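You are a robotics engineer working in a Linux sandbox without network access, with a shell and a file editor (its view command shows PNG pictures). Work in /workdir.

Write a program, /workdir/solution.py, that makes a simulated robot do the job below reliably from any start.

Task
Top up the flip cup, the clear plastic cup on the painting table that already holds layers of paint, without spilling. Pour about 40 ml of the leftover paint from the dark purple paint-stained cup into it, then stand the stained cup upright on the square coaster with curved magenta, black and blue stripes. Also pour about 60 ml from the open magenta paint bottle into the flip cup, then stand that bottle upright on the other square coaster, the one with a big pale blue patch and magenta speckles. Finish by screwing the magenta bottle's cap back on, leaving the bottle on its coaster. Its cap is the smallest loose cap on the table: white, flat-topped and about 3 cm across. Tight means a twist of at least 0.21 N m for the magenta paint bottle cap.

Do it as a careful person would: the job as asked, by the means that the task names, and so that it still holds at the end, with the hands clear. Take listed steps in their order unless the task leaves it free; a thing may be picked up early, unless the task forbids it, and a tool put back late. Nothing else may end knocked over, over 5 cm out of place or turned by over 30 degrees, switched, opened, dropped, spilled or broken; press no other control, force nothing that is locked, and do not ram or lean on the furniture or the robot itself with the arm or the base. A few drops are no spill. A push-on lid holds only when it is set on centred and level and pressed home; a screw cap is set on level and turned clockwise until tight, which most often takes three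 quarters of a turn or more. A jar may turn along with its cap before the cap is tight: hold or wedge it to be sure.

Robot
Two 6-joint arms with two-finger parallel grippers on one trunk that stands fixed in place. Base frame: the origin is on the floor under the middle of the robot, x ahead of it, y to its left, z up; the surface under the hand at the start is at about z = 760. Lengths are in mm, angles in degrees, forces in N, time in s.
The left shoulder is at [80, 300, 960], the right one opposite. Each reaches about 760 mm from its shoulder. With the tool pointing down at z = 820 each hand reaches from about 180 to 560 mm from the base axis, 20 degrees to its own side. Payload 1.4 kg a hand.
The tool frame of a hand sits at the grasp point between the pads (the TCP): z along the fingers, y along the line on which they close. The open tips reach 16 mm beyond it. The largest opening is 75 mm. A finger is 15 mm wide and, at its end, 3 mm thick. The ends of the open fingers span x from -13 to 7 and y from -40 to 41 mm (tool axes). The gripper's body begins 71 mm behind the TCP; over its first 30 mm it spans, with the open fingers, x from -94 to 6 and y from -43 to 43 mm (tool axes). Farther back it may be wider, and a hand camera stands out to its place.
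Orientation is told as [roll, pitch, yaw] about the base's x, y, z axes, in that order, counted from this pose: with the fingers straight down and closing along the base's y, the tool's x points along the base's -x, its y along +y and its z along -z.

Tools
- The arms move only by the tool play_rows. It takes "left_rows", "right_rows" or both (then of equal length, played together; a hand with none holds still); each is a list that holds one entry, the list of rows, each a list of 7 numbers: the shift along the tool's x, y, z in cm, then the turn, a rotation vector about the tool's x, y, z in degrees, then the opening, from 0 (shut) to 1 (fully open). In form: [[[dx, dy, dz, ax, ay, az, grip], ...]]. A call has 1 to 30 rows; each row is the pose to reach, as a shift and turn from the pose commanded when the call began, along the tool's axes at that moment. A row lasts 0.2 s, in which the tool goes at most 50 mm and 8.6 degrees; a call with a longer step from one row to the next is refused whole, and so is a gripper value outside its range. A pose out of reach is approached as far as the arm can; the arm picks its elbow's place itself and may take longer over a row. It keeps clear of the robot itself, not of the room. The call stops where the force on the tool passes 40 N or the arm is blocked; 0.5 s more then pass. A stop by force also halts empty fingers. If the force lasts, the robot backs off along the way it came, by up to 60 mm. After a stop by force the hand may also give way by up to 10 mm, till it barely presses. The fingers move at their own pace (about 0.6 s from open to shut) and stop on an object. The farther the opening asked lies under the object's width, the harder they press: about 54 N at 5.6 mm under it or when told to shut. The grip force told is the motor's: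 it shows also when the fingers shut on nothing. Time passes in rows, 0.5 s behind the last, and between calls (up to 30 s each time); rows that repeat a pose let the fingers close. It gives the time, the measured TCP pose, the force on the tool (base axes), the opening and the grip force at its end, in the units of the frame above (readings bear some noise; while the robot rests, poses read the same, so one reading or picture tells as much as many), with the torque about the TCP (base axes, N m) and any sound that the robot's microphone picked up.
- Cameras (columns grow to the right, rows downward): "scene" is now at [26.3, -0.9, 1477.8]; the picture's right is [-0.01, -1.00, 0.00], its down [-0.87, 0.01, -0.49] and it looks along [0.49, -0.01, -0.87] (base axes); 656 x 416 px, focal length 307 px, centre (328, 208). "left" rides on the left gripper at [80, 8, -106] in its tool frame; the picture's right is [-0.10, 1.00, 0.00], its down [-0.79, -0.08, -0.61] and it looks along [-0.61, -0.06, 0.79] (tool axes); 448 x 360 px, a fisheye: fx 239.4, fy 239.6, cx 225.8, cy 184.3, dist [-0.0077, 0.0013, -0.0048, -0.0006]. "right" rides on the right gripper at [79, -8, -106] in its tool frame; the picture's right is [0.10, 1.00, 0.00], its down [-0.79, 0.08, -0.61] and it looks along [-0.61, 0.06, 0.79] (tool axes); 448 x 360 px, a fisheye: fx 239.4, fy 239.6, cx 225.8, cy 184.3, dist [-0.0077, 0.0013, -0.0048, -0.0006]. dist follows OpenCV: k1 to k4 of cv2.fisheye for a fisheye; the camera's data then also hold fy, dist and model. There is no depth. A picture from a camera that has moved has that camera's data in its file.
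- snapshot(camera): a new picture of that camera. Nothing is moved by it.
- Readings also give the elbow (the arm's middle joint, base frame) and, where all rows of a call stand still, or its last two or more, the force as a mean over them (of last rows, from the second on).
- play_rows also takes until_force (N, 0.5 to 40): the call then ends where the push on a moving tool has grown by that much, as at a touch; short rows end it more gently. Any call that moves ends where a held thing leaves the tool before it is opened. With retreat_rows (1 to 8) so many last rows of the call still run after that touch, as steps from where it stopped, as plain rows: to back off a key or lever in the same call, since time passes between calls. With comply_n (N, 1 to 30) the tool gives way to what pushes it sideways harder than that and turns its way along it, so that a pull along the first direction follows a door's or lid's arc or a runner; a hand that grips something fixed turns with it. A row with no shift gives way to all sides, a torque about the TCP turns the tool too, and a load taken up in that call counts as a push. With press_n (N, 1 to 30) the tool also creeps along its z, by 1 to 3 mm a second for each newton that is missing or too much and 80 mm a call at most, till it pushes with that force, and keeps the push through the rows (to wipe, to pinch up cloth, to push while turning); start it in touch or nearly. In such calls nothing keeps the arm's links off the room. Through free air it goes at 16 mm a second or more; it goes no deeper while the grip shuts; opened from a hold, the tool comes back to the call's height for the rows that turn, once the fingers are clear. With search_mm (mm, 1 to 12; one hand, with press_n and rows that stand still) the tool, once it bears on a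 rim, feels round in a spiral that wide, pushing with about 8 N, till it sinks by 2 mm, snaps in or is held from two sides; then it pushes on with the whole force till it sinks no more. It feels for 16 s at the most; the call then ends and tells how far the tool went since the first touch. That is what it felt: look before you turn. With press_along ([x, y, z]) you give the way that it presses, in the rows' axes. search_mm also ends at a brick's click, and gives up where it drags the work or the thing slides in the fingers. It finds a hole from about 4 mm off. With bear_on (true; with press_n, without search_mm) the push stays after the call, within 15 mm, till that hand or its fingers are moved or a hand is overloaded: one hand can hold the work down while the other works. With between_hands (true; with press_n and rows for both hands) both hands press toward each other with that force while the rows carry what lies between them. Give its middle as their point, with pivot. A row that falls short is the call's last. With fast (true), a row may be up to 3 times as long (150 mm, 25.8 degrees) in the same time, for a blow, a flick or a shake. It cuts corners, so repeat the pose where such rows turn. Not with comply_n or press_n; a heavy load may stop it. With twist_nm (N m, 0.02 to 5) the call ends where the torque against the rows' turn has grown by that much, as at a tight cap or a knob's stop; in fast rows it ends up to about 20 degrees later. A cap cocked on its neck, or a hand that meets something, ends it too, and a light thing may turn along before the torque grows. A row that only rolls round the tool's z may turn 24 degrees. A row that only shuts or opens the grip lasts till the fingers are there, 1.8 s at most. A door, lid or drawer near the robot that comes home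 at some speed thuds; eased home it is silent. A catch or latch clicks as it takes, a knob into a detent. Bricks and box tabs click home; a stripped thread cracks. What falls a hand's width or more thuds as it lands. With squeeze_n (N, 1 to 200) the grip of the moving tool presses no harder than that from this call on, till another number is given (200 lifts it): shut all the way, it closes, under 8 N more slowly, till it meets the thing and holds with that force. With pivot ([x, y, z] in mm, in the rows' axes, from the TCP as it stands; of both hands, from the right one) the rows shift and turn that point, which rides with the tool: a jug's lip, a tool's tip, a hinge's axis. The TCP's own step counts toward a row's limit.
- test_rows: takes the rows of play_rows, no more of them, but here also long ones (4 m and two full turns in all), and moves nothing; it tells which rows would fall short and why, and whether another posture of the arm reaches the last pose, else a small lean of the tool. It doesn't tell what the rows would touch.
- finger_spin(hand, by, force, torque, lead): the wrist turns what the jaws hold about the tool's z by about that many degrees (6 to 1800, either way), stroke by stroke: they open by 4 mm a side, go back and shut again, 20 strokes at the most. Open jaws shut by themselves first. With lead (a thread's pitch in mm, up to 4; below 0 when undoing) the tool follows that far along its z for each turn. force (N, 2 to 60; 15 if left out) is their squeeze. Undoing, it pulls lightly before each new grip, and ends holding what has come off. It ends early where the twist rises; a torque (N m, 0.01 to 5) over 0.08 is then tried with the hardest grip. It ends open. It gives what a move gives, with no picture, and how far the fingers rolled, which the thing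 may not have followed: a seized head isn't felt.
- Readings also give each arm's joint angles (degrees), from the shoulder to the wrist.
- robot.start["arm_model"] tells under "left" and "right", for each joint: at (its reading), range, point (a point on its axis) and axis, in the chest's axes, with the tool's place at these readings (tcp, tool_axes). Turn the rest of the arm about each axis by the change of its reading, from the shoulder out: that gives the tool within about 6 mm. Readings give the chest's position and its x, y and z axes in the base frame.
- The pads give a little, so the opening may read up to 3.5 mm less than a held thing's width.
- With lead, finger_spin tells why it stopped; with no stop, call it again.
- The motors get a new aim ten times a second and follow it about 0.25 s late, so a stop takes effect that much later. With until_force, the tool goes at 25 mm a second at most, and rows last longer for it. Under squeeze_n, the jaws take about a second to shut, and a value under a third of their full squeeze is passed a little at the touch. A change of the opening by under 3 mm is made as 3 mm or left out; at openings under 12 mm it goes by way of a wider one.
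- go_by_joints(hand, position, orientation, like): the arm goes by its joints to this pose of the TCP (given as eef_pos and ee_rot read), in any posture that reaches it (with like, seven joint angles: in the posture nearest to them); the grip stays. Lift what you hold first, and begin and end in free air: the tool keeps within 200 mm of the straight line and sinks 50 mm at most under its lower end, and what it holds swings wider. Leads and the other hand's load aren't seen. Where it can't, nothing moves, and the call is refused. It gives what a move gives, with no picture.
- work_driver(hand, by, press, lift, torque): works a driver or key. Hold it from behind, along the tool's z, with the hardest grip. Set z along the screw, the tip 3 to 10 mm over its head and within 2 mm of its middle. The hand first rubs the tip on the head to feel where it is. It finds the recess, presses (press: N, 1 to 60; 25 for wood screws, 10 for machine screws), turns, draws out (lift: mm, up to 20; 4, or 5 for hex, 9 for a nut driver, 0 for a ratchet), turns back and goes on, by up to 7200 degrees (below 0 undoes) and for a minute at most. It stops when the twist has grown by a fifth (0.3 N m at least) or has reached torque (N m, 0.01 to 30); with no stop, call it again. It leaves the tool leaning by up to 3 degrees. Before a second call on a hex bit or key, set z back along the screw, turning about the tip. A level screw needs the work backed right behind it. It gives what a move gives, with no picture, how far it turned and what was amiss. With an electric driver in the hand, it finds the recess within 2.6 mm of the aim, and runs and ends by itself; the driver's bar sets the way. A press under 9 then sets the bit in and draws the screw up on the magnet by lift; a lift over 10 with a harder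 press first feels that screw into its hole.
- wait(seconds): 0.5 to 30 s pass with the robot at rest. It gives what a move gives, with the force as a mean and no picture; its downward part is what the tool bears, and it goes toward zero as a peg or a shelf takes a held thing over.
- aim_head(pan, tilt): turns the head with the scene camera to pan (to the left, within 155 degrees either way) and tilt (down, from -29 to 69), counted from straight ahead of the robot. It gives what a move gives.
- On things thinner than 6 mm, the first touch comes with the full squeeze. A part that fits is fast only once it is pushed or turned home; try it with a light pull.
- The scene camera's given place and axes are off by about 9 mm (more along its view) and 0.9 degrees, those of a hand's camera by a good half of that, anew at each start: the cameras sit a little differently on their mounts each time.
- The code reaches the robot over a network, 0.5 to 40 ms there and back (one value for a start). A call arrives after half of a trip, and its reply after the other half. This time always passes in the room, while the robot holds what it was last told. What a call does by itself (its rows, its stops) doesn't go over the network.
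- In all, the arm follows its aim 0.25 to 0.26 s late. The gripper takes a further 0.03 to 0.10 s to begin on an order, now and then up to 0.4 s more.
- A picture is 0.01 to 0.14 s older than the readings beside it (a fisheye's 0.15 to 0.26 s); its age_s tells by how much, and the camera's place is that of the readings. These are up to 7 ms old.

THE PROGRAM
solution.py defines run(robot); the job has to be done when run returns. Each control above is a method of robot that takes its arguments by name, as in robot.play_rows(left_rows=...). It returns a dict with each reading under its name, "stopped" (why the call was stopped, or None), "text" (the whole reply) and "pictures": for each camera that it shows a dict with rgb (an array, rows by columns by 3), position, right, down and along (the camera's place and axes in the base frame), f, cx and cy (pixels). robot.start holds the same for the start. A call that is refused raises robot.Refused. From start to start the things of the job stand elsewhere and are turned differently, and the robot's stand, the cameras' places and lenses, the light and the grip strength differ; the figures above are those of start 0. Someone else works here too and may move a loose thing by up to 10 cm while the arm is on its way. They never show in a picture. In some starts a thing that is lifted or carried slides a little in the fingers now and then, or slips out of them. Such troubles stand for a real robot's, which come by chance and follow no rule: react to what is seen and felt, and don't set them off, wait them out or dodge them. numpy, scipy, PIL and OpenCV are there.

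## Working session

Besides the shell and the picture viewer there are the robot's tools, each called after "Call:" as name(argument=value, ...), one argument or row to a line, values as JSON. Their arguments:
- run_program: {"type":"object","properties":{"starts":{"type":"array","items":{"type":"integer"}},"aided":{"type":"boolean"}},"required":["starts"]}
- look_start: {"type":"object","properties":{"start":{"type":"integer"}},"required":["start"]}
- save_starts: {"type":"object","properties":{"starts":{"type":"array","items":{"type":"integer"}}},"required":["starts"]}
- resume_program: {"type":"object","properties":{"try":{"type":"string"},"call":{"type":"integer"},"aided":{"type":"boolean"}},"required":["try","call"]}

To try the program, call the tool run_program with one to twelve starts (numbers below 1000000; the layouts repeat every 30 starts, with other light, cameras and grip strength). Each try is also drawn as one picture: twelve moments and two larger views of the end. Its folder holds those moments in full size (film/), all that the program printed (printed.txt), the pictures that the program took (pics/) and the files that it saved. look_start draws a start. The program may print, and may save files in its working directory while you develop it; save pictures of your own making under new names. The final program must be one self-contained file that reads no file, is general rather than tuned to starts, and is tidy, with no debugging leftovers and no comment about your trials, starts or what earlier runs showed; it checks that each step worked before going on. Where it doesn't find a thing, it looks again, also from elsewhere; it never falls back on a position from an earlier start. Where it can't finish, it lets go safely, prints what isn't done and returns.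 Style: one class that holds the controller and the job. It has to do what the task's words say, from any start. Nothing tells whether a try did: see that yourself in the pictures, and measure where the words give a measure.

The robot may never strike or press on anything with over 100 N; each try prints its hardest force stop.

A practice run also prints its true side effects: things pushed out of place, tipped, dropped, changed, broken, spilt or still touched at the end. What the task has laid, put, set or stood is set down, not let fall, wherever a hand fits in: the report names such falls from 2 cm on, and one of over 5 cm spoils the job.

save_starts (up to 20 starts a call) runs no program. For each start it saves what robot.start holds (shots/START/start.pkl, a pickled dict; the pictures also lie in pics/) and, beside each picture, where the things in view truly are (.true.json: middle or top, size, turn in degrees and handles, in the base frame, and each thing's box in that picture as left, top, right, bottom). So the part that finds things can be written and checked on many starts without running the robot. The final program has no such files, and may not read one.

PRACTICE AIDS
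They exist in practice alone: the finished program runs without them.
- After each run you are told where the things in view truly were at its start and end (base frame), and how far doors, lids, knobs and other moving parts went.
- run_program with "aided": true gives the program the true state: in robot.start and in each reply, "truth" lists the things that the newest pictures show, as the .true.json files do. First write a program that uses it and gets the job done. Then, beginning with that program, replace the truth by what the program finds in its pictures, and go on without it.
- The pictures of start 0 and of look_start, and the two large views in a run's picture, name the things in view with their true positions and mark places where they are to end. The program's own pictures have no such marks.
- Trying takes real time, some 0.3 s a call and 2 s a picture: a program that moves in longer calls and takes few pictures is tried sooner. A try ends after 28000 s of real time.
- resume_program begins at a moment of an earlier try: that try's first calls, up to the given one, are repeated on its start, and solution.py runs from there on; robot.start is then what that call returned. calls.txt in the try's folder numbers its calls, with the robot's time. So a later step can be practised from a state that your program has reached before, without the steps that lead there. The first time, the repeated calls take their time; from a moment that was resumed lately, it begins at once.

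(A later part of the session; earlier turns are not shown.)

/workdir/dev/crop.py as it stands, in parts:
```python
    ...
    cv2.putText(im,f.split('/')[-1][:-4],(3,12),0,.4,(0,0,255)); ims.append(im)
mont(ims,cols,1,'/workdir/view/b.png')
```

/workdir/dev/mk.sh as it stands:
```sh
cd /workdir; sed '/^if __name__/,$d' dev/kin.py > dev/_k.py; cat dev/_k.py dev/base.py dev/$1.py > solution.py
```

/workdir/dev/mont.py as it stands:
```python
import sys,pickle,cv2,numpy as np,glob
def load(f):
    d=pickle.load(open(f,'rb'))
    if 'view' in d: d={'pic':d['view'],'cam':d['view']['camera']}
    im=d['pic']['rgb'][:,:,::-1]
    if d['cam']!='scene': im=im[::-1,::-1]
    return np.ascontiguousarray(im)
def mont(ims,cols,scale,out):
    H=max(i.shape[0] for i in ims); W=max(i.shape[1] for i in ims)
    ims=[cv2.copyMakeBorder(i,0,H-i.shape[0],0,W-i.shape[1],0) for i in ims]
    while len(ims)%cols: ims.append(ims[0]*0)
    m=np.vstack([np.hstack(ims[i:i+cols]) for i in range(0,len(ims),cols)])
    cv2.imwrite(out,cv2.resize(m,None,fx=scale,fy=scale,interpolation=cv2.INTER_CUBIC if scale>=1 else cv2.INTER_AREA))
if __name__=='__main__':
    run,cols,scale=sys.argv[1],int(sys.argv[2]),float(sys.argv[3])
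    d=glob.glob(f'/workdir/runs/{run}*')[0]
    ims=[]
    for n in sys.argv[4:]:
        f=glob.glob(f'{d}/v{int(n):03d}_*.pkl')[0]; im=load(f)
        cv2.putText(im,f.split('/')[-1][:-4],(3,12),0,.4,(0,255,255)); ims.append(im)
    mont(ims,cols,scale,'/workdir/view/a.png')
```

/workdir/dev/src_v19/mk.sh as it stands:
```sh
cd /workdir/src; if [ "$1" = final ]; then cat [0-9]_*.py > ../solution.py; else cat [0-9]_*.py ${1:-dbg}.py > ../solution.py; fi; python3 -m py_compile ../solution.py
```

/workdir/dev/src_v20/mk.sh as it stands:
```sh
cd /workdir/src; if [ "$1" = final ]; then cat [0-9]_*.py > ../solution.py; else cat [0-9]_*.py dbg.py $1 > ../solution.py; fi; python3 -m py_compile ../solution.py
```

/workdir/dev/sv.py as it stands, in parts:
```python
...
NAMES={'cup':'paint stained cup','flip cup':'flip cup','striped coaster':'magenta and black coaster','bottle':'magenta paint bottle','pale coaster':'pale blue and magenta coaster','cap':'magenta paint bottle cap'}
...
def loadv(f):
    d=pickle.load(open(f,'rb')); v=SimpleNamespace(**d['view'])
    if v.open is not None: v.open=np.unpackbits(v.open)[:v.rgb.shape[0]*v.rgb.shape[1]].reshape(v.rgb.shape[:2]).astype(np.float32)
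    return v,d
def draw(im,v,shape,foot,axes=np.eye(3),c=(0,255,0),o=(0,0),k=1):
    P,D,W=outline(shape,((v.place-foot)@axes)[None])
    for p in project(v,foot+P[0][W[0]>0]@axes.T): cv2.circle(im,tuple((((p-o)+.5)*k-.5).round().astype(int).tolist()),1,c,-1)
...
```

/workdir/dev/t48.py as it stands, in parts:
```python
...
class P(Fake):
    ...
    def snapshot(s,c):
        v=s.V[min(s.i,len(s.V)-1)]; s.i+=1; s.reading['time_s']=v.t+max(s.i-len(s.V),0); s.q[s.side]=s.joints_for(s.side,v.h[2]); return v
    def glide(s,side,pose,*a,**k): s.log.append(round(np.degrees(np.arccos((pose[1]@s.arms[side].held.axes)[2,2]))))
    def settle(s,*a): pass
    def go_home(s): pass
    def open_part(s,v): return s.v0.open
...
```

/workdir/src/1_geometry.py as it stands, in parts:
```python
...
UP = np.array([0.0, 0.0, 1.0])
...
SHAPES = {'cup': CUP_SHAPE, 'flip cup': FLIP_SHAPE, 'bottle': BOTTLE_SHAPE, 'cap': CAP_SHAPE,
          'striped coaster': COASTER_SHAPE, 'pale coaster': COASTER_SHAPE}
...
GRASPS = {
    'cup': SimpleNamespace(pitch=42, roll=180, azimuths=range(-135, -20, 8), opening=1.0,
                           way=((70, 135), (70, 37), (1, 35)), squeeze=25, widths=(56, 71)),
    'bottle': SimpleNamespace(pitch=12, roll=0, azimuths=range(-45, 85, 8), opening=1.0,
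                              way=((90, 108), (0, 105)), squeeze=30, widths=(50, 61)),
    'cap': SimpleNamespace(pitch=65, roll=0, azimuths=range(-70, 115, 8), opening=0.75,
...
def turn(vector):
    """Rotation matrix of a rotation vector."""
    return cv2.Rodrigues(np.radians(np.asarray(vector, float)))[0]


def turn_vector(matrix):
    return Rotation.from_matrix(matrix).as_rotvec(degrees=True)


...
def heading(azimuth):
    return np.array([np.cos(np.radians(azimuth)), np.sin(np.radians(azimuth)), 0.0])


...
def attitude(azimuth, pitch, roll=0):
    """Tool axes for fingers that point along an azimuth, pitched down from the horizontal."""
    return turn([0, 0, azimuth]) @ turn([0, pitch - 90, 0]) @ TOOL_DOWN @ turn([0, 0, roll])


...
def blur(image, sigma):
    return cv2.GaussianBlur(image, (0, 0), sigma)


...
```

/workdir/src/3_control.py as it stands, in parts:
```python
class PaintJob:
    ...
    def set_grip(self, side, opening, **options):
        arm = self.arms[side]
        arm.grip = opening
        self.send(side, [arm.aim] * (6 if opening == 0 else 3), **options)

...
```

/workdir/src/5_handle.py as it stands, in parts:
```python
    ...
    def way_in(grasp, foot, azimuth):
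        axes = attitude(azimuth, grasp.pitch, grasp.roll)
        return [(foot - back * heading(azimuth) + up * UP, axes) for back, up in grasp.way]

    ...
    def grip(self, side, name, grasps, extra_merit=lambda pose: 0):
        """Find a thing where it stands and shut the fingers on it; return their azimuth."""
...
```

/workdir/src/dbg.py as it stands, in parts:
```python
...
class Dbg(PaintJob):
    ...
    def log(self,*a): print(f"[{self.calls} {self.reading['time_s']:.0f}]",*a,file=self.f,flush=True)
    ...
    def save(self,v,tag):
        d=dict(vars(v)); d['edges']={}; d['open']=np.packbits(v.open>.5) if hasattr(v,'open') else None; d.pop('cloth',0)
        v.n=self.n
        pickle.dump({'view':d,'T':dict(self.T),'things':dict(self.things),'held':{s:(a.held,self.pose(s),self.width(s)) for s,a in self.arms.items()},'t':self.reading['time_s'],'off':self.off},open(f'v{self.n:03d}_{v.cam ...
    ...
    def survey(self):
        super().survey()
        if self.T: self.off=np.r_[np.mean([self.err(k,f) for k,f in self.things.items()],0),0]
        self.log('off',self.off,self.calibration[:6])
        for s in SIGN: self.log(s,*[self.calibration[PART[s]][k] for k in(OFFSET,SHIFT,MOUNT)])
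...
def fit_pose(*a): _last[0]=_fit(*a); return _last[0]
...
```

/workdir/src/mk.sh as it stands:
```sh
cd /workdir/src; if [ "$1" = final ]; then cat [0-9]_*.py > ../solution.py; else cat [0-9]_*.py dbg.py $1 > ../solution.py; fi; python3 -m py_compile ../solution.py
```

```bash
cd /workdir/dev; export OMP_NUM_THREADS=1; cat > t57.py <<'E'
from sv import *
L=pickle.load(open('own.pkl','rb'))[4:]
def tool_view(f):
    v,d=loadv(f); h,(p,A),w=d['held'][v.camera]
    v.place,v.axes=A.T@(v.place-p),A.T@v.axes; v.edges={}; v.level=60
    t=d['T'][NAMES[h.name]]
    return v,h,A.T@(np.array(t['centre'])+d['off']-p),A,t['tilt']
PAIRS=[(tool_view(a),tool_view(b),a[14:24]) for a,b in zip(L[::2],L[1::2])]
if __name__=='__main__':
  ims=[]
  for (v,h,c,A,tt),(v2,h2,c2,A2,tt2),run in PAIRS:
    m=[np.ones_like(v.open)]
    t=time.time(); f,ax,m1,m0=fit_pose(h.name,[v],m,np.zeros(3),h.foot,h.axes,np.diag([3,3,3,2,2,2.]))
    t=time.time()-t
    sp=np.zeros((3,6)); sp[0,:3]=3*h.axes[:,0]; sp[1,:3]=7*h.axes[:,2]; sp[2,4]=10
    f2,ax2,m2,m20=fit_pose(h.name,[v2],m,np.zeros(3),f,ax,sp)
    print(run,h.name,'%.2fs'%t,'ref',(f-h.foot)@h.axes,turn_vector(ax@h.axes.T)[1].round(1),np.round([m0,m1],2)*10,'| 2nd',(f2-f)@h.axes,turn_vector(ax2@ax.T)[1].round(1),np.round([m20,m2],2)*10,'| true d',(c2-c)@h.axes,'nom tilt %.1f'%np.degrees(np.arccos((A2@h.axes)[2,2])),tt2)
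    for vv,ff,aa in ((v,f,ax),(v2,f2,ax2)):
        im=np.ascontiguousarray(vv.rgb[:,:,::-1]); draw(im,vv,SHAPES[h.name],h.foot,h.axes,(0,255,0)); draw(im,vv,SHAPES[h.name],ff,aa,(0,255,255)); ims.append(im[::-1,::-1])
  mont(ims[:12],4,1,'/workdir/view/a.png')
E
python3 t57.py
```

```text
Traceback (most recent call last):
  File "/workdir/dev/t57.py", line 8, in <module>
    PAIRS=[(tool_view(a),tool_view(b),a[14:24]) for a,b in zip(L[::2],L[1::2])]
            ~~~~~~~~~^^^
  File "/workdir/dev/t57.py", line 7, in tool_view
    return v,h,A.T@(np.array(t['centre'])+d['off']-p),A,t['tilt']
                                          ~^^^^^^^
KeyError: 'off'
```

View /workdir/view/a.png

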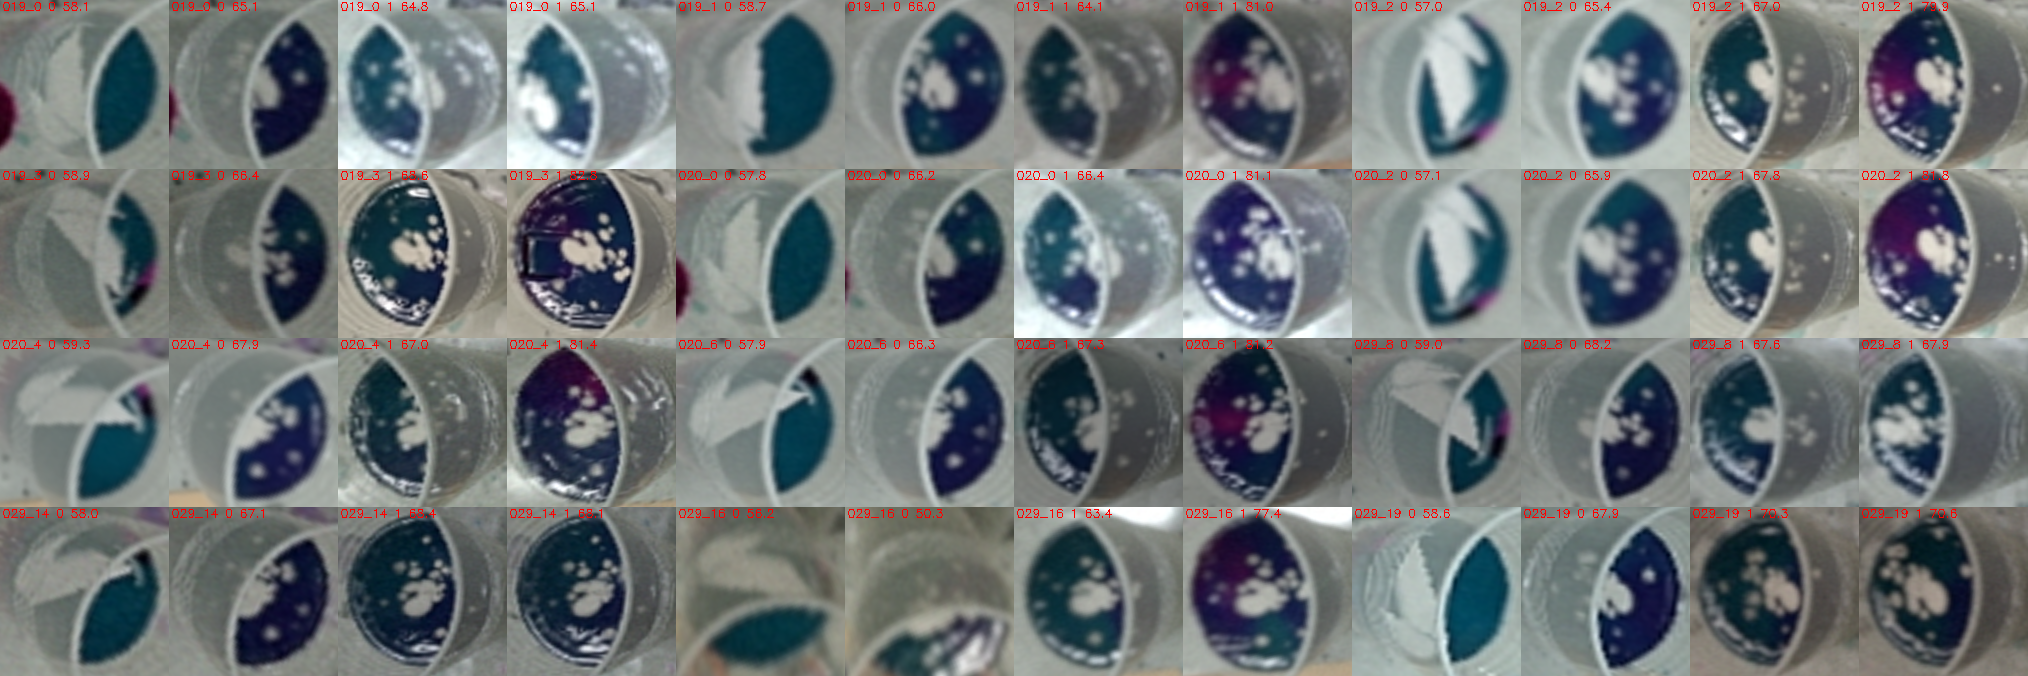

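```bash
cd /workdir; cat > src/exp.py <<'E'
def experiment(j):
    j.survey()
    for side,name,V in (('right','bottle',[(12,0,112),(12,0,118),(12,0,98),(12,6,105),(12,-6,105),(18,0,105),(25,0,105),(33,0,108),(41,0,110),(7,0,110)]),
                        ('left','cup',[(42,1,30),(42,1,42),(42,6,35),(42,-4,35),(39,1,38),(36,1,43),(45,1,35)])):
        g=GRASPS[name]; az=j.grip(side,name,[g]); foot=j.things[name]
        v=j.snapshot(side); v.open=j.open_part(v); v.var=(name,az,g.pitch,*g.way[-1]); j.save(v,'hold')
        for pitch,back,up in V:
            j.set_grip(side,1.0)
            pose=foot-back*heading(az)+up*UP,attitude(az,pitch,g.roll)
            j.glide(side,pose,0.35); j.settle(side,pose,2)
            j.set_grip(side,0.0,squeeze_n=g.squeeze)
            v=j.snapshot(side); v.open=j.open_part(v); v.var=(name,az,pitch,back,up); j.save(v,'hold')
        j.set_grip(side,1.0)
        for pose in j.way_in(g,foot,az)[::-1]: j.glide(side,pose)
        j.go_home()
E
sh src/mk.sh exp.py
```

```text
(no output)
```

Call:
run_program(
  starts=[14,3,7],
  aided=true,
)

```text
start 14: the program ran to its end; ended at 235 s after 164 calls; force stops 0; side effects: none; picture: runs/030_start14/film.png
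truly, at the start (base frame, mm): paint stained cup middle [492.0, 154.0, 822.0], turned -105.0 degrees; flip cup middle [522.0, -23.0, 822.0], turned 110.0 degrees; magenta and black coaster middle [338.0, 24.0, 763.0], turned 5.0 degrees; magenta paint bottle middle [568.0, -212.0, 845.0], turned -37.0 degrees; pale blue and magenta coaster middle [392.0, -115.0, 763.0], turned 86.0 degrees; magenta paint bottle cap middle [420.0, -210.0, 768.0], turned -90.0 degrees; plastic riser middle [718.0, 376.0, 791.0], turned -90.0 degrees; purple coated stir stick middle [700.0, -450.0, 761.0], turned -4.0 degrees; clean stir stick middle [696.0, -480.0, 761.0], turned -1.0 degrees; clean stir stick middle [692.0, -510.0, 761.0], turned 2.0 degrees; orange stained stir stick middle [668.0, -44.0, 761.0], turned -85.0 degrees; plastic riser middle [739.0, -56.0, 791.0], turned -90.0 degrees
truly, at the end (base frame, mm): paint stained cup middle [492.0, 153.0, 822.0], turned -109.0 degrees; flip cup middle [522.0, -23.0, 822.0], turned 110.0 degrees; magenta and black coaster middle [338.0, 24.0, 763.0], turned 5.0 degrees; magenta paint bottle middle [567.0, -212.0, 845.0], turned -38.0 degrees; pale blue and magenta coaster middle [392.0, -115.0, 763.0], turned 86.0 degrees; magenta paint bottle cap middle [420.0, -210.0, 768.0], turned -90.0 degrees; plastic riser middle [718.0, 376.0, 791.0], turned -90.0 degrees

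start 3: the program ran to its end; ended at 245 s after 171 calls; force stops 0; side effects: none; picture: runs/030_start3/film.png
truly, at the start (base frame, mm): paint stained cup middle [469.0, 228.0, 822.0], turned -179.0 degrees; flip cup middle [538.0, -46.0, 822.0], turned 44.0 degrees; magenta and black coaster middle [318.0, 225.0, 763.0], turned 106.0 degrees; magenta paint bottle middle [441.0, -169.0, 845.0], turned 167.0 degrees; pale blue and magenta coaster middle [357.0, -48.0, 763.0], turned 175.0 degrees; magenta paint bottle cap middle [370.0, -160.0, 768.0], turned -90.0 degrees; toothpick middle [627.0, 205.0, 761.0], turned -66.0 degrees; purple coated stir stick middle [650.0, -400.0, 761.0], turned -4.0 degrees; clean stir stick middle [646.0, -430.0, 761.0], turned -1.0 degrees; plastic riser middle [668.0, 426.0, 791.0], turned -90.0 degrees; clean stir stick middle [642.0, -460.0, 761.0], turned 2.0 degrees; orange stained stir stick middle [618.0, 6.0, 761.0], turned -85.0 degrees; plastic riser middle [689.0, -6.0, 791.0], turned -90.0 degrees
truly, at the end (base frame, mm): paint stained cup middle [468.0, 225.0, 822.0], turned 178.0 degrees; flip cup middle [538.0, -46.0, 822.0], turned 44.0 degrees; magenta and black coaster middle [318.0, 225.0, 763.0], turned 106.0 degrees; magenta paint bottle middle [441.0, -169.0, 845.0], turned 166.0 degrees; pale blue and magenta coaster middle [357.0, -48.0, 763.0], turned 175.0 degrees; magenta paint bottle cap middle [370.0, -160.0, 768.0], turned -90.0 degrees; purple coated stir stick middle [650.0, -400.0, 761.0], turned -4.0 degrees; plastic riser middle [668.0, 426.0, 791.0], turned -90.0 degrees; clean stir stick middle [646.0, -430.0, 761.0], turned -1.0 degrees; clean stir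 stick middle [642.0, -460.0, 761.0], turned 2.0 degrees

start 7: the program ran to its end; ended at 236 s after 167 calls; force stops 0; side effects: none; picture: runs/030_start7/film.png
truly, at the start (base frame, mm): paint stained cup middle [505.0, 165.0, 822.0], turned -118.0 degrees; flip cup middle [587.0, -106.0, 822.0], turned 144.0 degrees; magenta and black coaster middle [324.0, 38.0, 763.0], turned -86.0 degrees; magenta paint bottle middle [519.0, -247.0, 845.0], turned -128.0 degrees; pale blue and magenta coaster middle [458.0, -78.0, 763.0], turned -165.0 degrees; magenta paint bottle cap middle [420.0, -210.0, 768.0], turned -90.0 degrees; toothpick middle [677.0, 155.0, 761.0], turned -66.0 degrees; plastic riser middle [718.0, 376.0, 791.0], turned -90.0 degrees; purple coated stir stick middle [700.0, -450.0, 761.0], turned -4.0 degrees; clean stir stick middle [696.0, -480.0, 761.0], turned -1.0 degrees; clean stir stick middle [692.0, -510.0, 761.0], turned 2.0 degrees; orange stained stir stick middle [668.0, -44.0, 761.0], turned -85.0 degrees; plastic riser middle [739.0, -56.0, 791.0], turned -90.0 degrees
truly, at the end (base frame, mm): paint stained cup middle [505.0, 160.0, 822.0], turned -113.0 degrees; flip cup middle [587.0, -106.0, 822.0], turned 144.0 degrees; magenta and black coaster middle [324.0, 38.0, 763.0], turned -86.0 degrees; magenta paint bottle middle [518.0, -247.0, 845.0], turned -130.0 degrees; pale blue and magenta coaster middle [458.0, -78.0, 763.0], turned -165.0 degrees; magenta paint bottle cap middle [420.0, -210.0, 768.0], turned -90.0 degrees; plastic riser middle [718.0, 376.0, 791.0], turned -90.0 degrees
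```

```bash
cd /workdir/dev; export OMP_NUM_THREADS=1; sed -i "s/+d\['off'\]-p/-p/" t57.py; python3 t57.py; cat > t58.py <<'E'
from sv import *
def tool_view(f):
    v,d=loadv(f); h,(p,A),w=d['held'][v.camera]; name,az=v.var[:2]
    v.place,v.axes=A.T@(v.place-p),A.T@v.axes; v.edges={}; v.level=60
    t=d['T'][NAMES[name]]; v.name=name; v.width=w; v.tt=t['tilt']
    v.foot=A.T@(np.r_[t['centre'][:2],760.]+d['off']-p)*[1,0,1]; v.lean=A.T@turn([0,0,az]); v.nom=A.T@(d['things'][name]-p)*[1,0,1]
    return v
SETS={}
for s in (14,3,7):
    for f in sorted(glob.glob(f'/workdir/runs/030_start{s}/v*hold.pkl')):
        v=tool_view(f); SETS.setdefault((s,v.name),[]).append(v)
if __name__=='__main__':
    ims=[]
    for key,idx in (((14,'bottle'),(0,2,3,9)),((3,'bottle'),(0,5,7,8)),((7,'cup'),(0,2,3,6))):
        for i in idx:
            v=SETS[key][i]; im=np.ascontiguousarray(v.rgb[:,:,::-1]); draw(im,v,SHAPES[v.name],v.foot,v.lean); im=im[::-1,::-1].copy(); cv2.putText(im,str(v.var[2:]),(3,12),0,.4,(0,255,255)); ims.append(im)
    mont(ims,4,1,'/workdir/view/b.png')
E
python3 t58.py
```

```text
019_start0 cup 0.31s ref [ 4.4 -2.2 -2.4] 2.2 [4.9 6.6] | 2nd [14.6  0.   0.9] 8.7 [4.8 6.1] | true d [-0.4  1.1  2.3] nom tilt 4.3 4
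019_start0 bottle 0.22s ref [ 5.7  1.3 -2.8] -3.7 [7.  7.8] | 2nd [ 1.1 -0.  -0.6] -1.1 [7.3 7.5] | true d [ 1.  -0.2 -0.1] nom tilt 4.6 5
019_start1 cup 0.27s ref [ 3.7  4.6 -2.1] 1.6 [5.9 6.9] | 2nd [ 9.2 -0.  -0.1] 5.7 [4.8 5.4] | true d [-1.3  2.1  3. ] nom tilt 1.9 2
019_start1 bottle 0.23s ref [ 2.8 -0.1  2.8] 1.1 [7.2 8.2] | 2nd [ 5.5 -0.  -2.1] -4.3 [7.1 7.7] | true d [ 0.  -1.1  0.5] nom tilt 1.4 2
019_start2 cup 0.25s ref [ 2.5  0.9 -2.1] 3.2 [4.6 6.8] | 2nd [-7.2  0.   1.3] -4.3 [6.1 6.4] | true d [-0.4  2.2  3.4] nom tilt 4.1 4
019_start2 bottle 0.22s ref [ 3.3 -1.1  2.8] -1.7 [6.9 8. ] | 2nd [11.4  0.  -2.1] -5.3 [7.  7.4] | true d [-0.9 -5.1 -4.4] nom tilt 1.7 5
019_start3 cup 0.24s ref [ 5.6  2.1 -2.2] 2.6 [6.3 7.1] | 2nd [ 6.9  0.  -0.1] 4.3 [5.  5.4] | true d [-2.2  2.1  6.1] nom tilt 1.9 2
019_start3 bottle 0.20s ref [-2.1  0.  -2.8] -0.6 [7.4 7.9] | 2nd [ 1.8  0.  -2.7] -1.9 [7.3 7.6] | true d [ 2.7  0.9 -0.7] nom tilt 4.1 4
020_start0 cup 0.24s ref [ 4.1 -1.9 -2.9] 2.4 [4.8 6.7] | 2nd [5.9 0.  0. ] 4.2 [5.8 6.4] | true d [-1.8  1.4  4.3] nom tilt 7.9 8
020_start0 bottle 0.23s ref [-1.2  0.8  2.7] -0.6 [6.4 7.6] | 2nd [ 0.9  0.  -5.7] -2.2 [6.8 7.4] | true d [1.8 0.6 0.3] nom tilt 4.9 6
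020_start2 cup 0.25s ref [ 4.2  1.1 -1.8] 2.3 [5.7 6.9] | 2nd [ 2.5 -0.   2.5] 3.9 [2.5 4.8] | true d [-1.9  2.8  6.2] nom tilt 2.7 4
020_start2 bottle 0.20s ref [ 1.2  0.1 -3.2] -1.7 [7.6 8.1] | 2nd [ 21.7   0.1 -12.1] -12.3 [6.3 8. ] | true d [ 1.8 -3.7 -9.6] nom tilt 3.1 11
020_start4 cup 0.25s ref [ 1.3 -1.7 -0.1] -0.5 [5.9 6.4] | 2nd [5.  0.  4.6] 2.6 [2.1 4.9] | true d [2.  0.4 8.4] nom tilt 0.5 3
020_start4 bottle 0.20s ref [-1.2 -0.6 -1.4] -4.1 [6.6 7.6] | 2nd [ 0.4  0.  -6.2] 0.7 [6.8 8.1] | true d [-3.4 -2.6 -8. ] nom tilt 6.3 8
020_start6 cup 0.25s ref [ 4.5  1.3 -3.2] 2.3 [5.3 6.7] | 2nd [ 2.3 -0.   0.2] 1.2 [6.  6.5] | true d [-0.   0.   0.7] nom tilt 1.5 2
020_start6 bottle 0.27s ref [-1.3  0.   2.7] 0.5 [7.3 7.9] | 2nd [ 6.6 -0.  -4.5] -5.8 [7.2 7.8] | true d [-1.4 -0.2 -4.3] nom tilt 0.5 1
```

View /workdir/view/b.png

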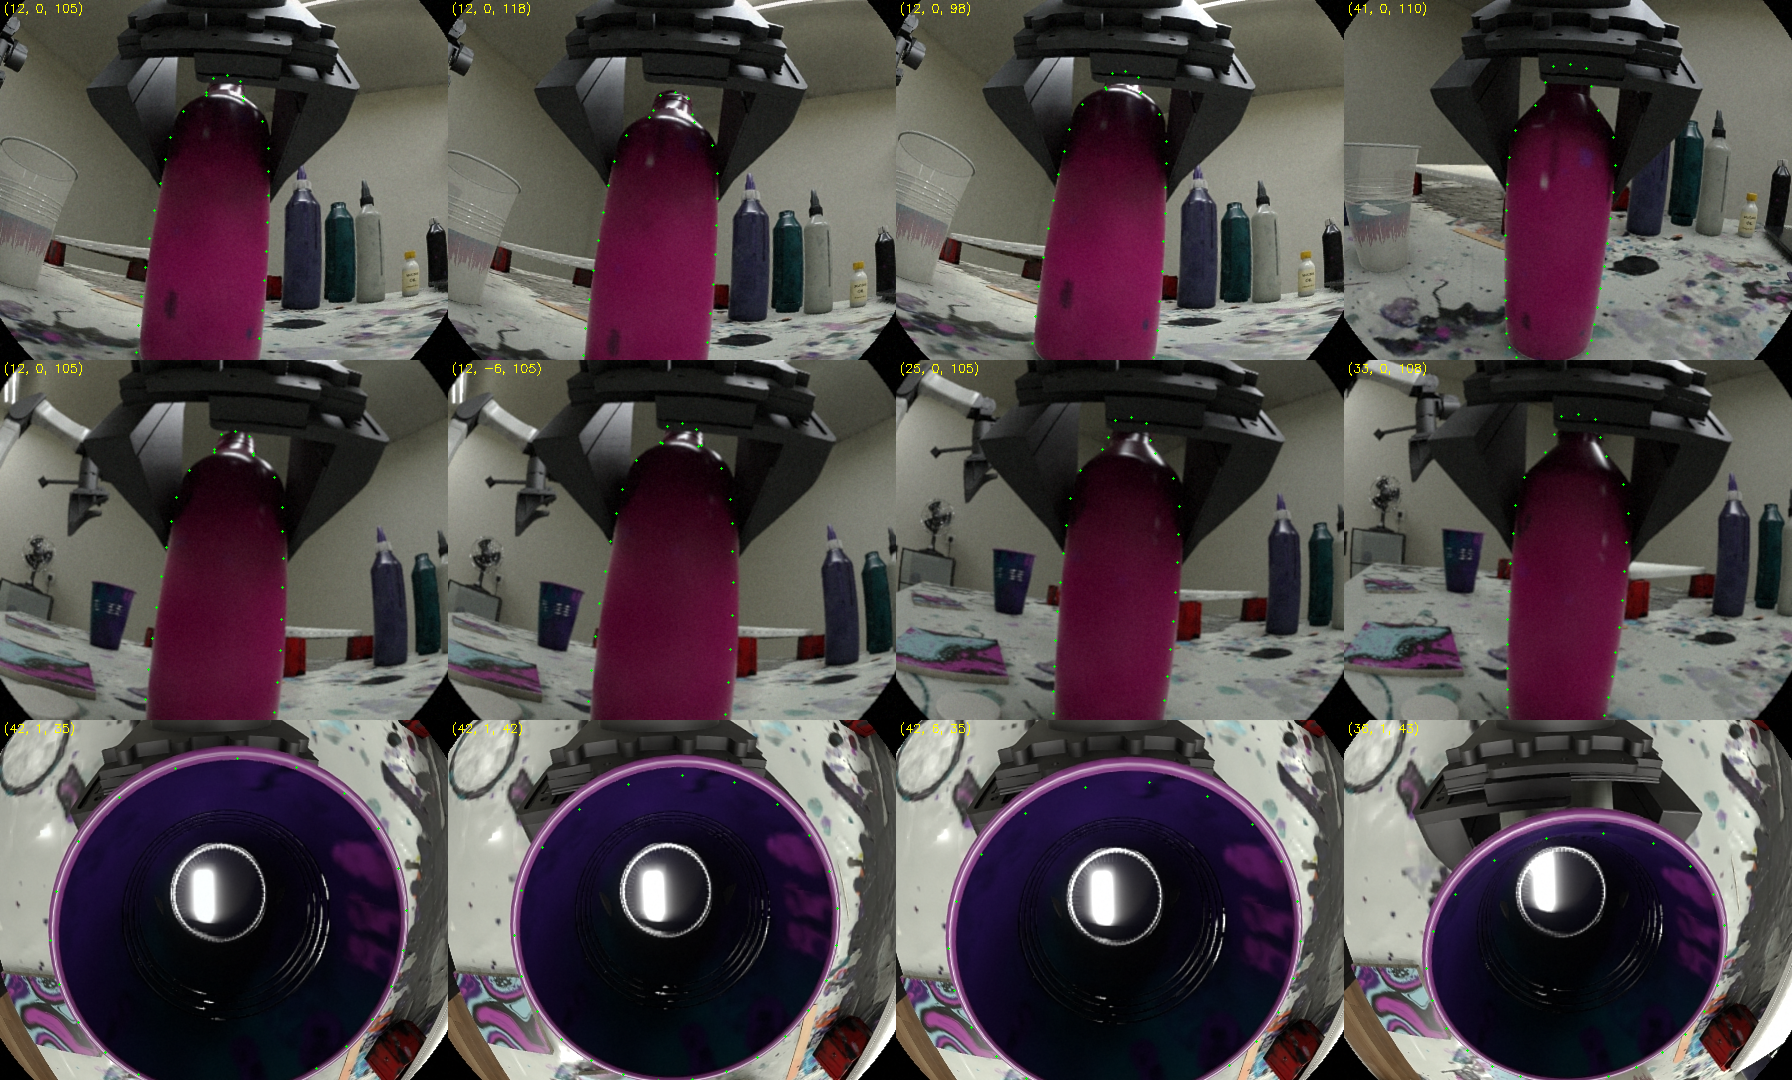

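```bash
cd /workdir/dev; export OMP_NUM_THREADS=1; cat > t59.py <<'E'
from t58 import *
import t57
ims=[]
for v in [SETS[14,'bottle'][0],SETS[3,'bottle'][0],SETS[7,'bottle'][0],SETS[7,'bottle'][2],SETS[7,'bottle'][8],SETS[3,'bottle'][2]]+[p[k][0] for p in t57.PAIRS[1:8:2] for k in (0,1)][:6]:
    im=np.ascontiguousarray(v.rgb[::-1,::-1,::-1][50:190,150:310]); im=(255*(im/255.)**.6).astype(np.uint8); ims.append(cv2.resize(im,None,fx=2,fy=2,interpolation=cv2.INTER_CUBIC))
for v in [SETS[14,'bottle'][0],SETS[3,'bottle'][0],SETS[7,'bottle'][0],SETS[7,'bottle'][2],SETS[7,'bottle'][8],SETS[3,'bottle'][2]]+[p[k][0] for p in t57.PAIRS[1:8:2] for k in (0,1)][:6]:
    r,g,b=np.moveaxis(np.log(blur(v.rgb.astype(np.float32),.7)+6),-1,0)
    m=np.clip((r-g)*300,0,255).astype(np.uint8)[::-1,::-1][50:190,150:310]; ims.append(cv2.resize(np.dstack([m]*3),None,fx=2,fy=2,interpolation=cv2.INTER_CUBIC))
mont(ims,6,1,'/workdir/view/a.png')
E
python3 t59.py
```

```text
(no output)
```

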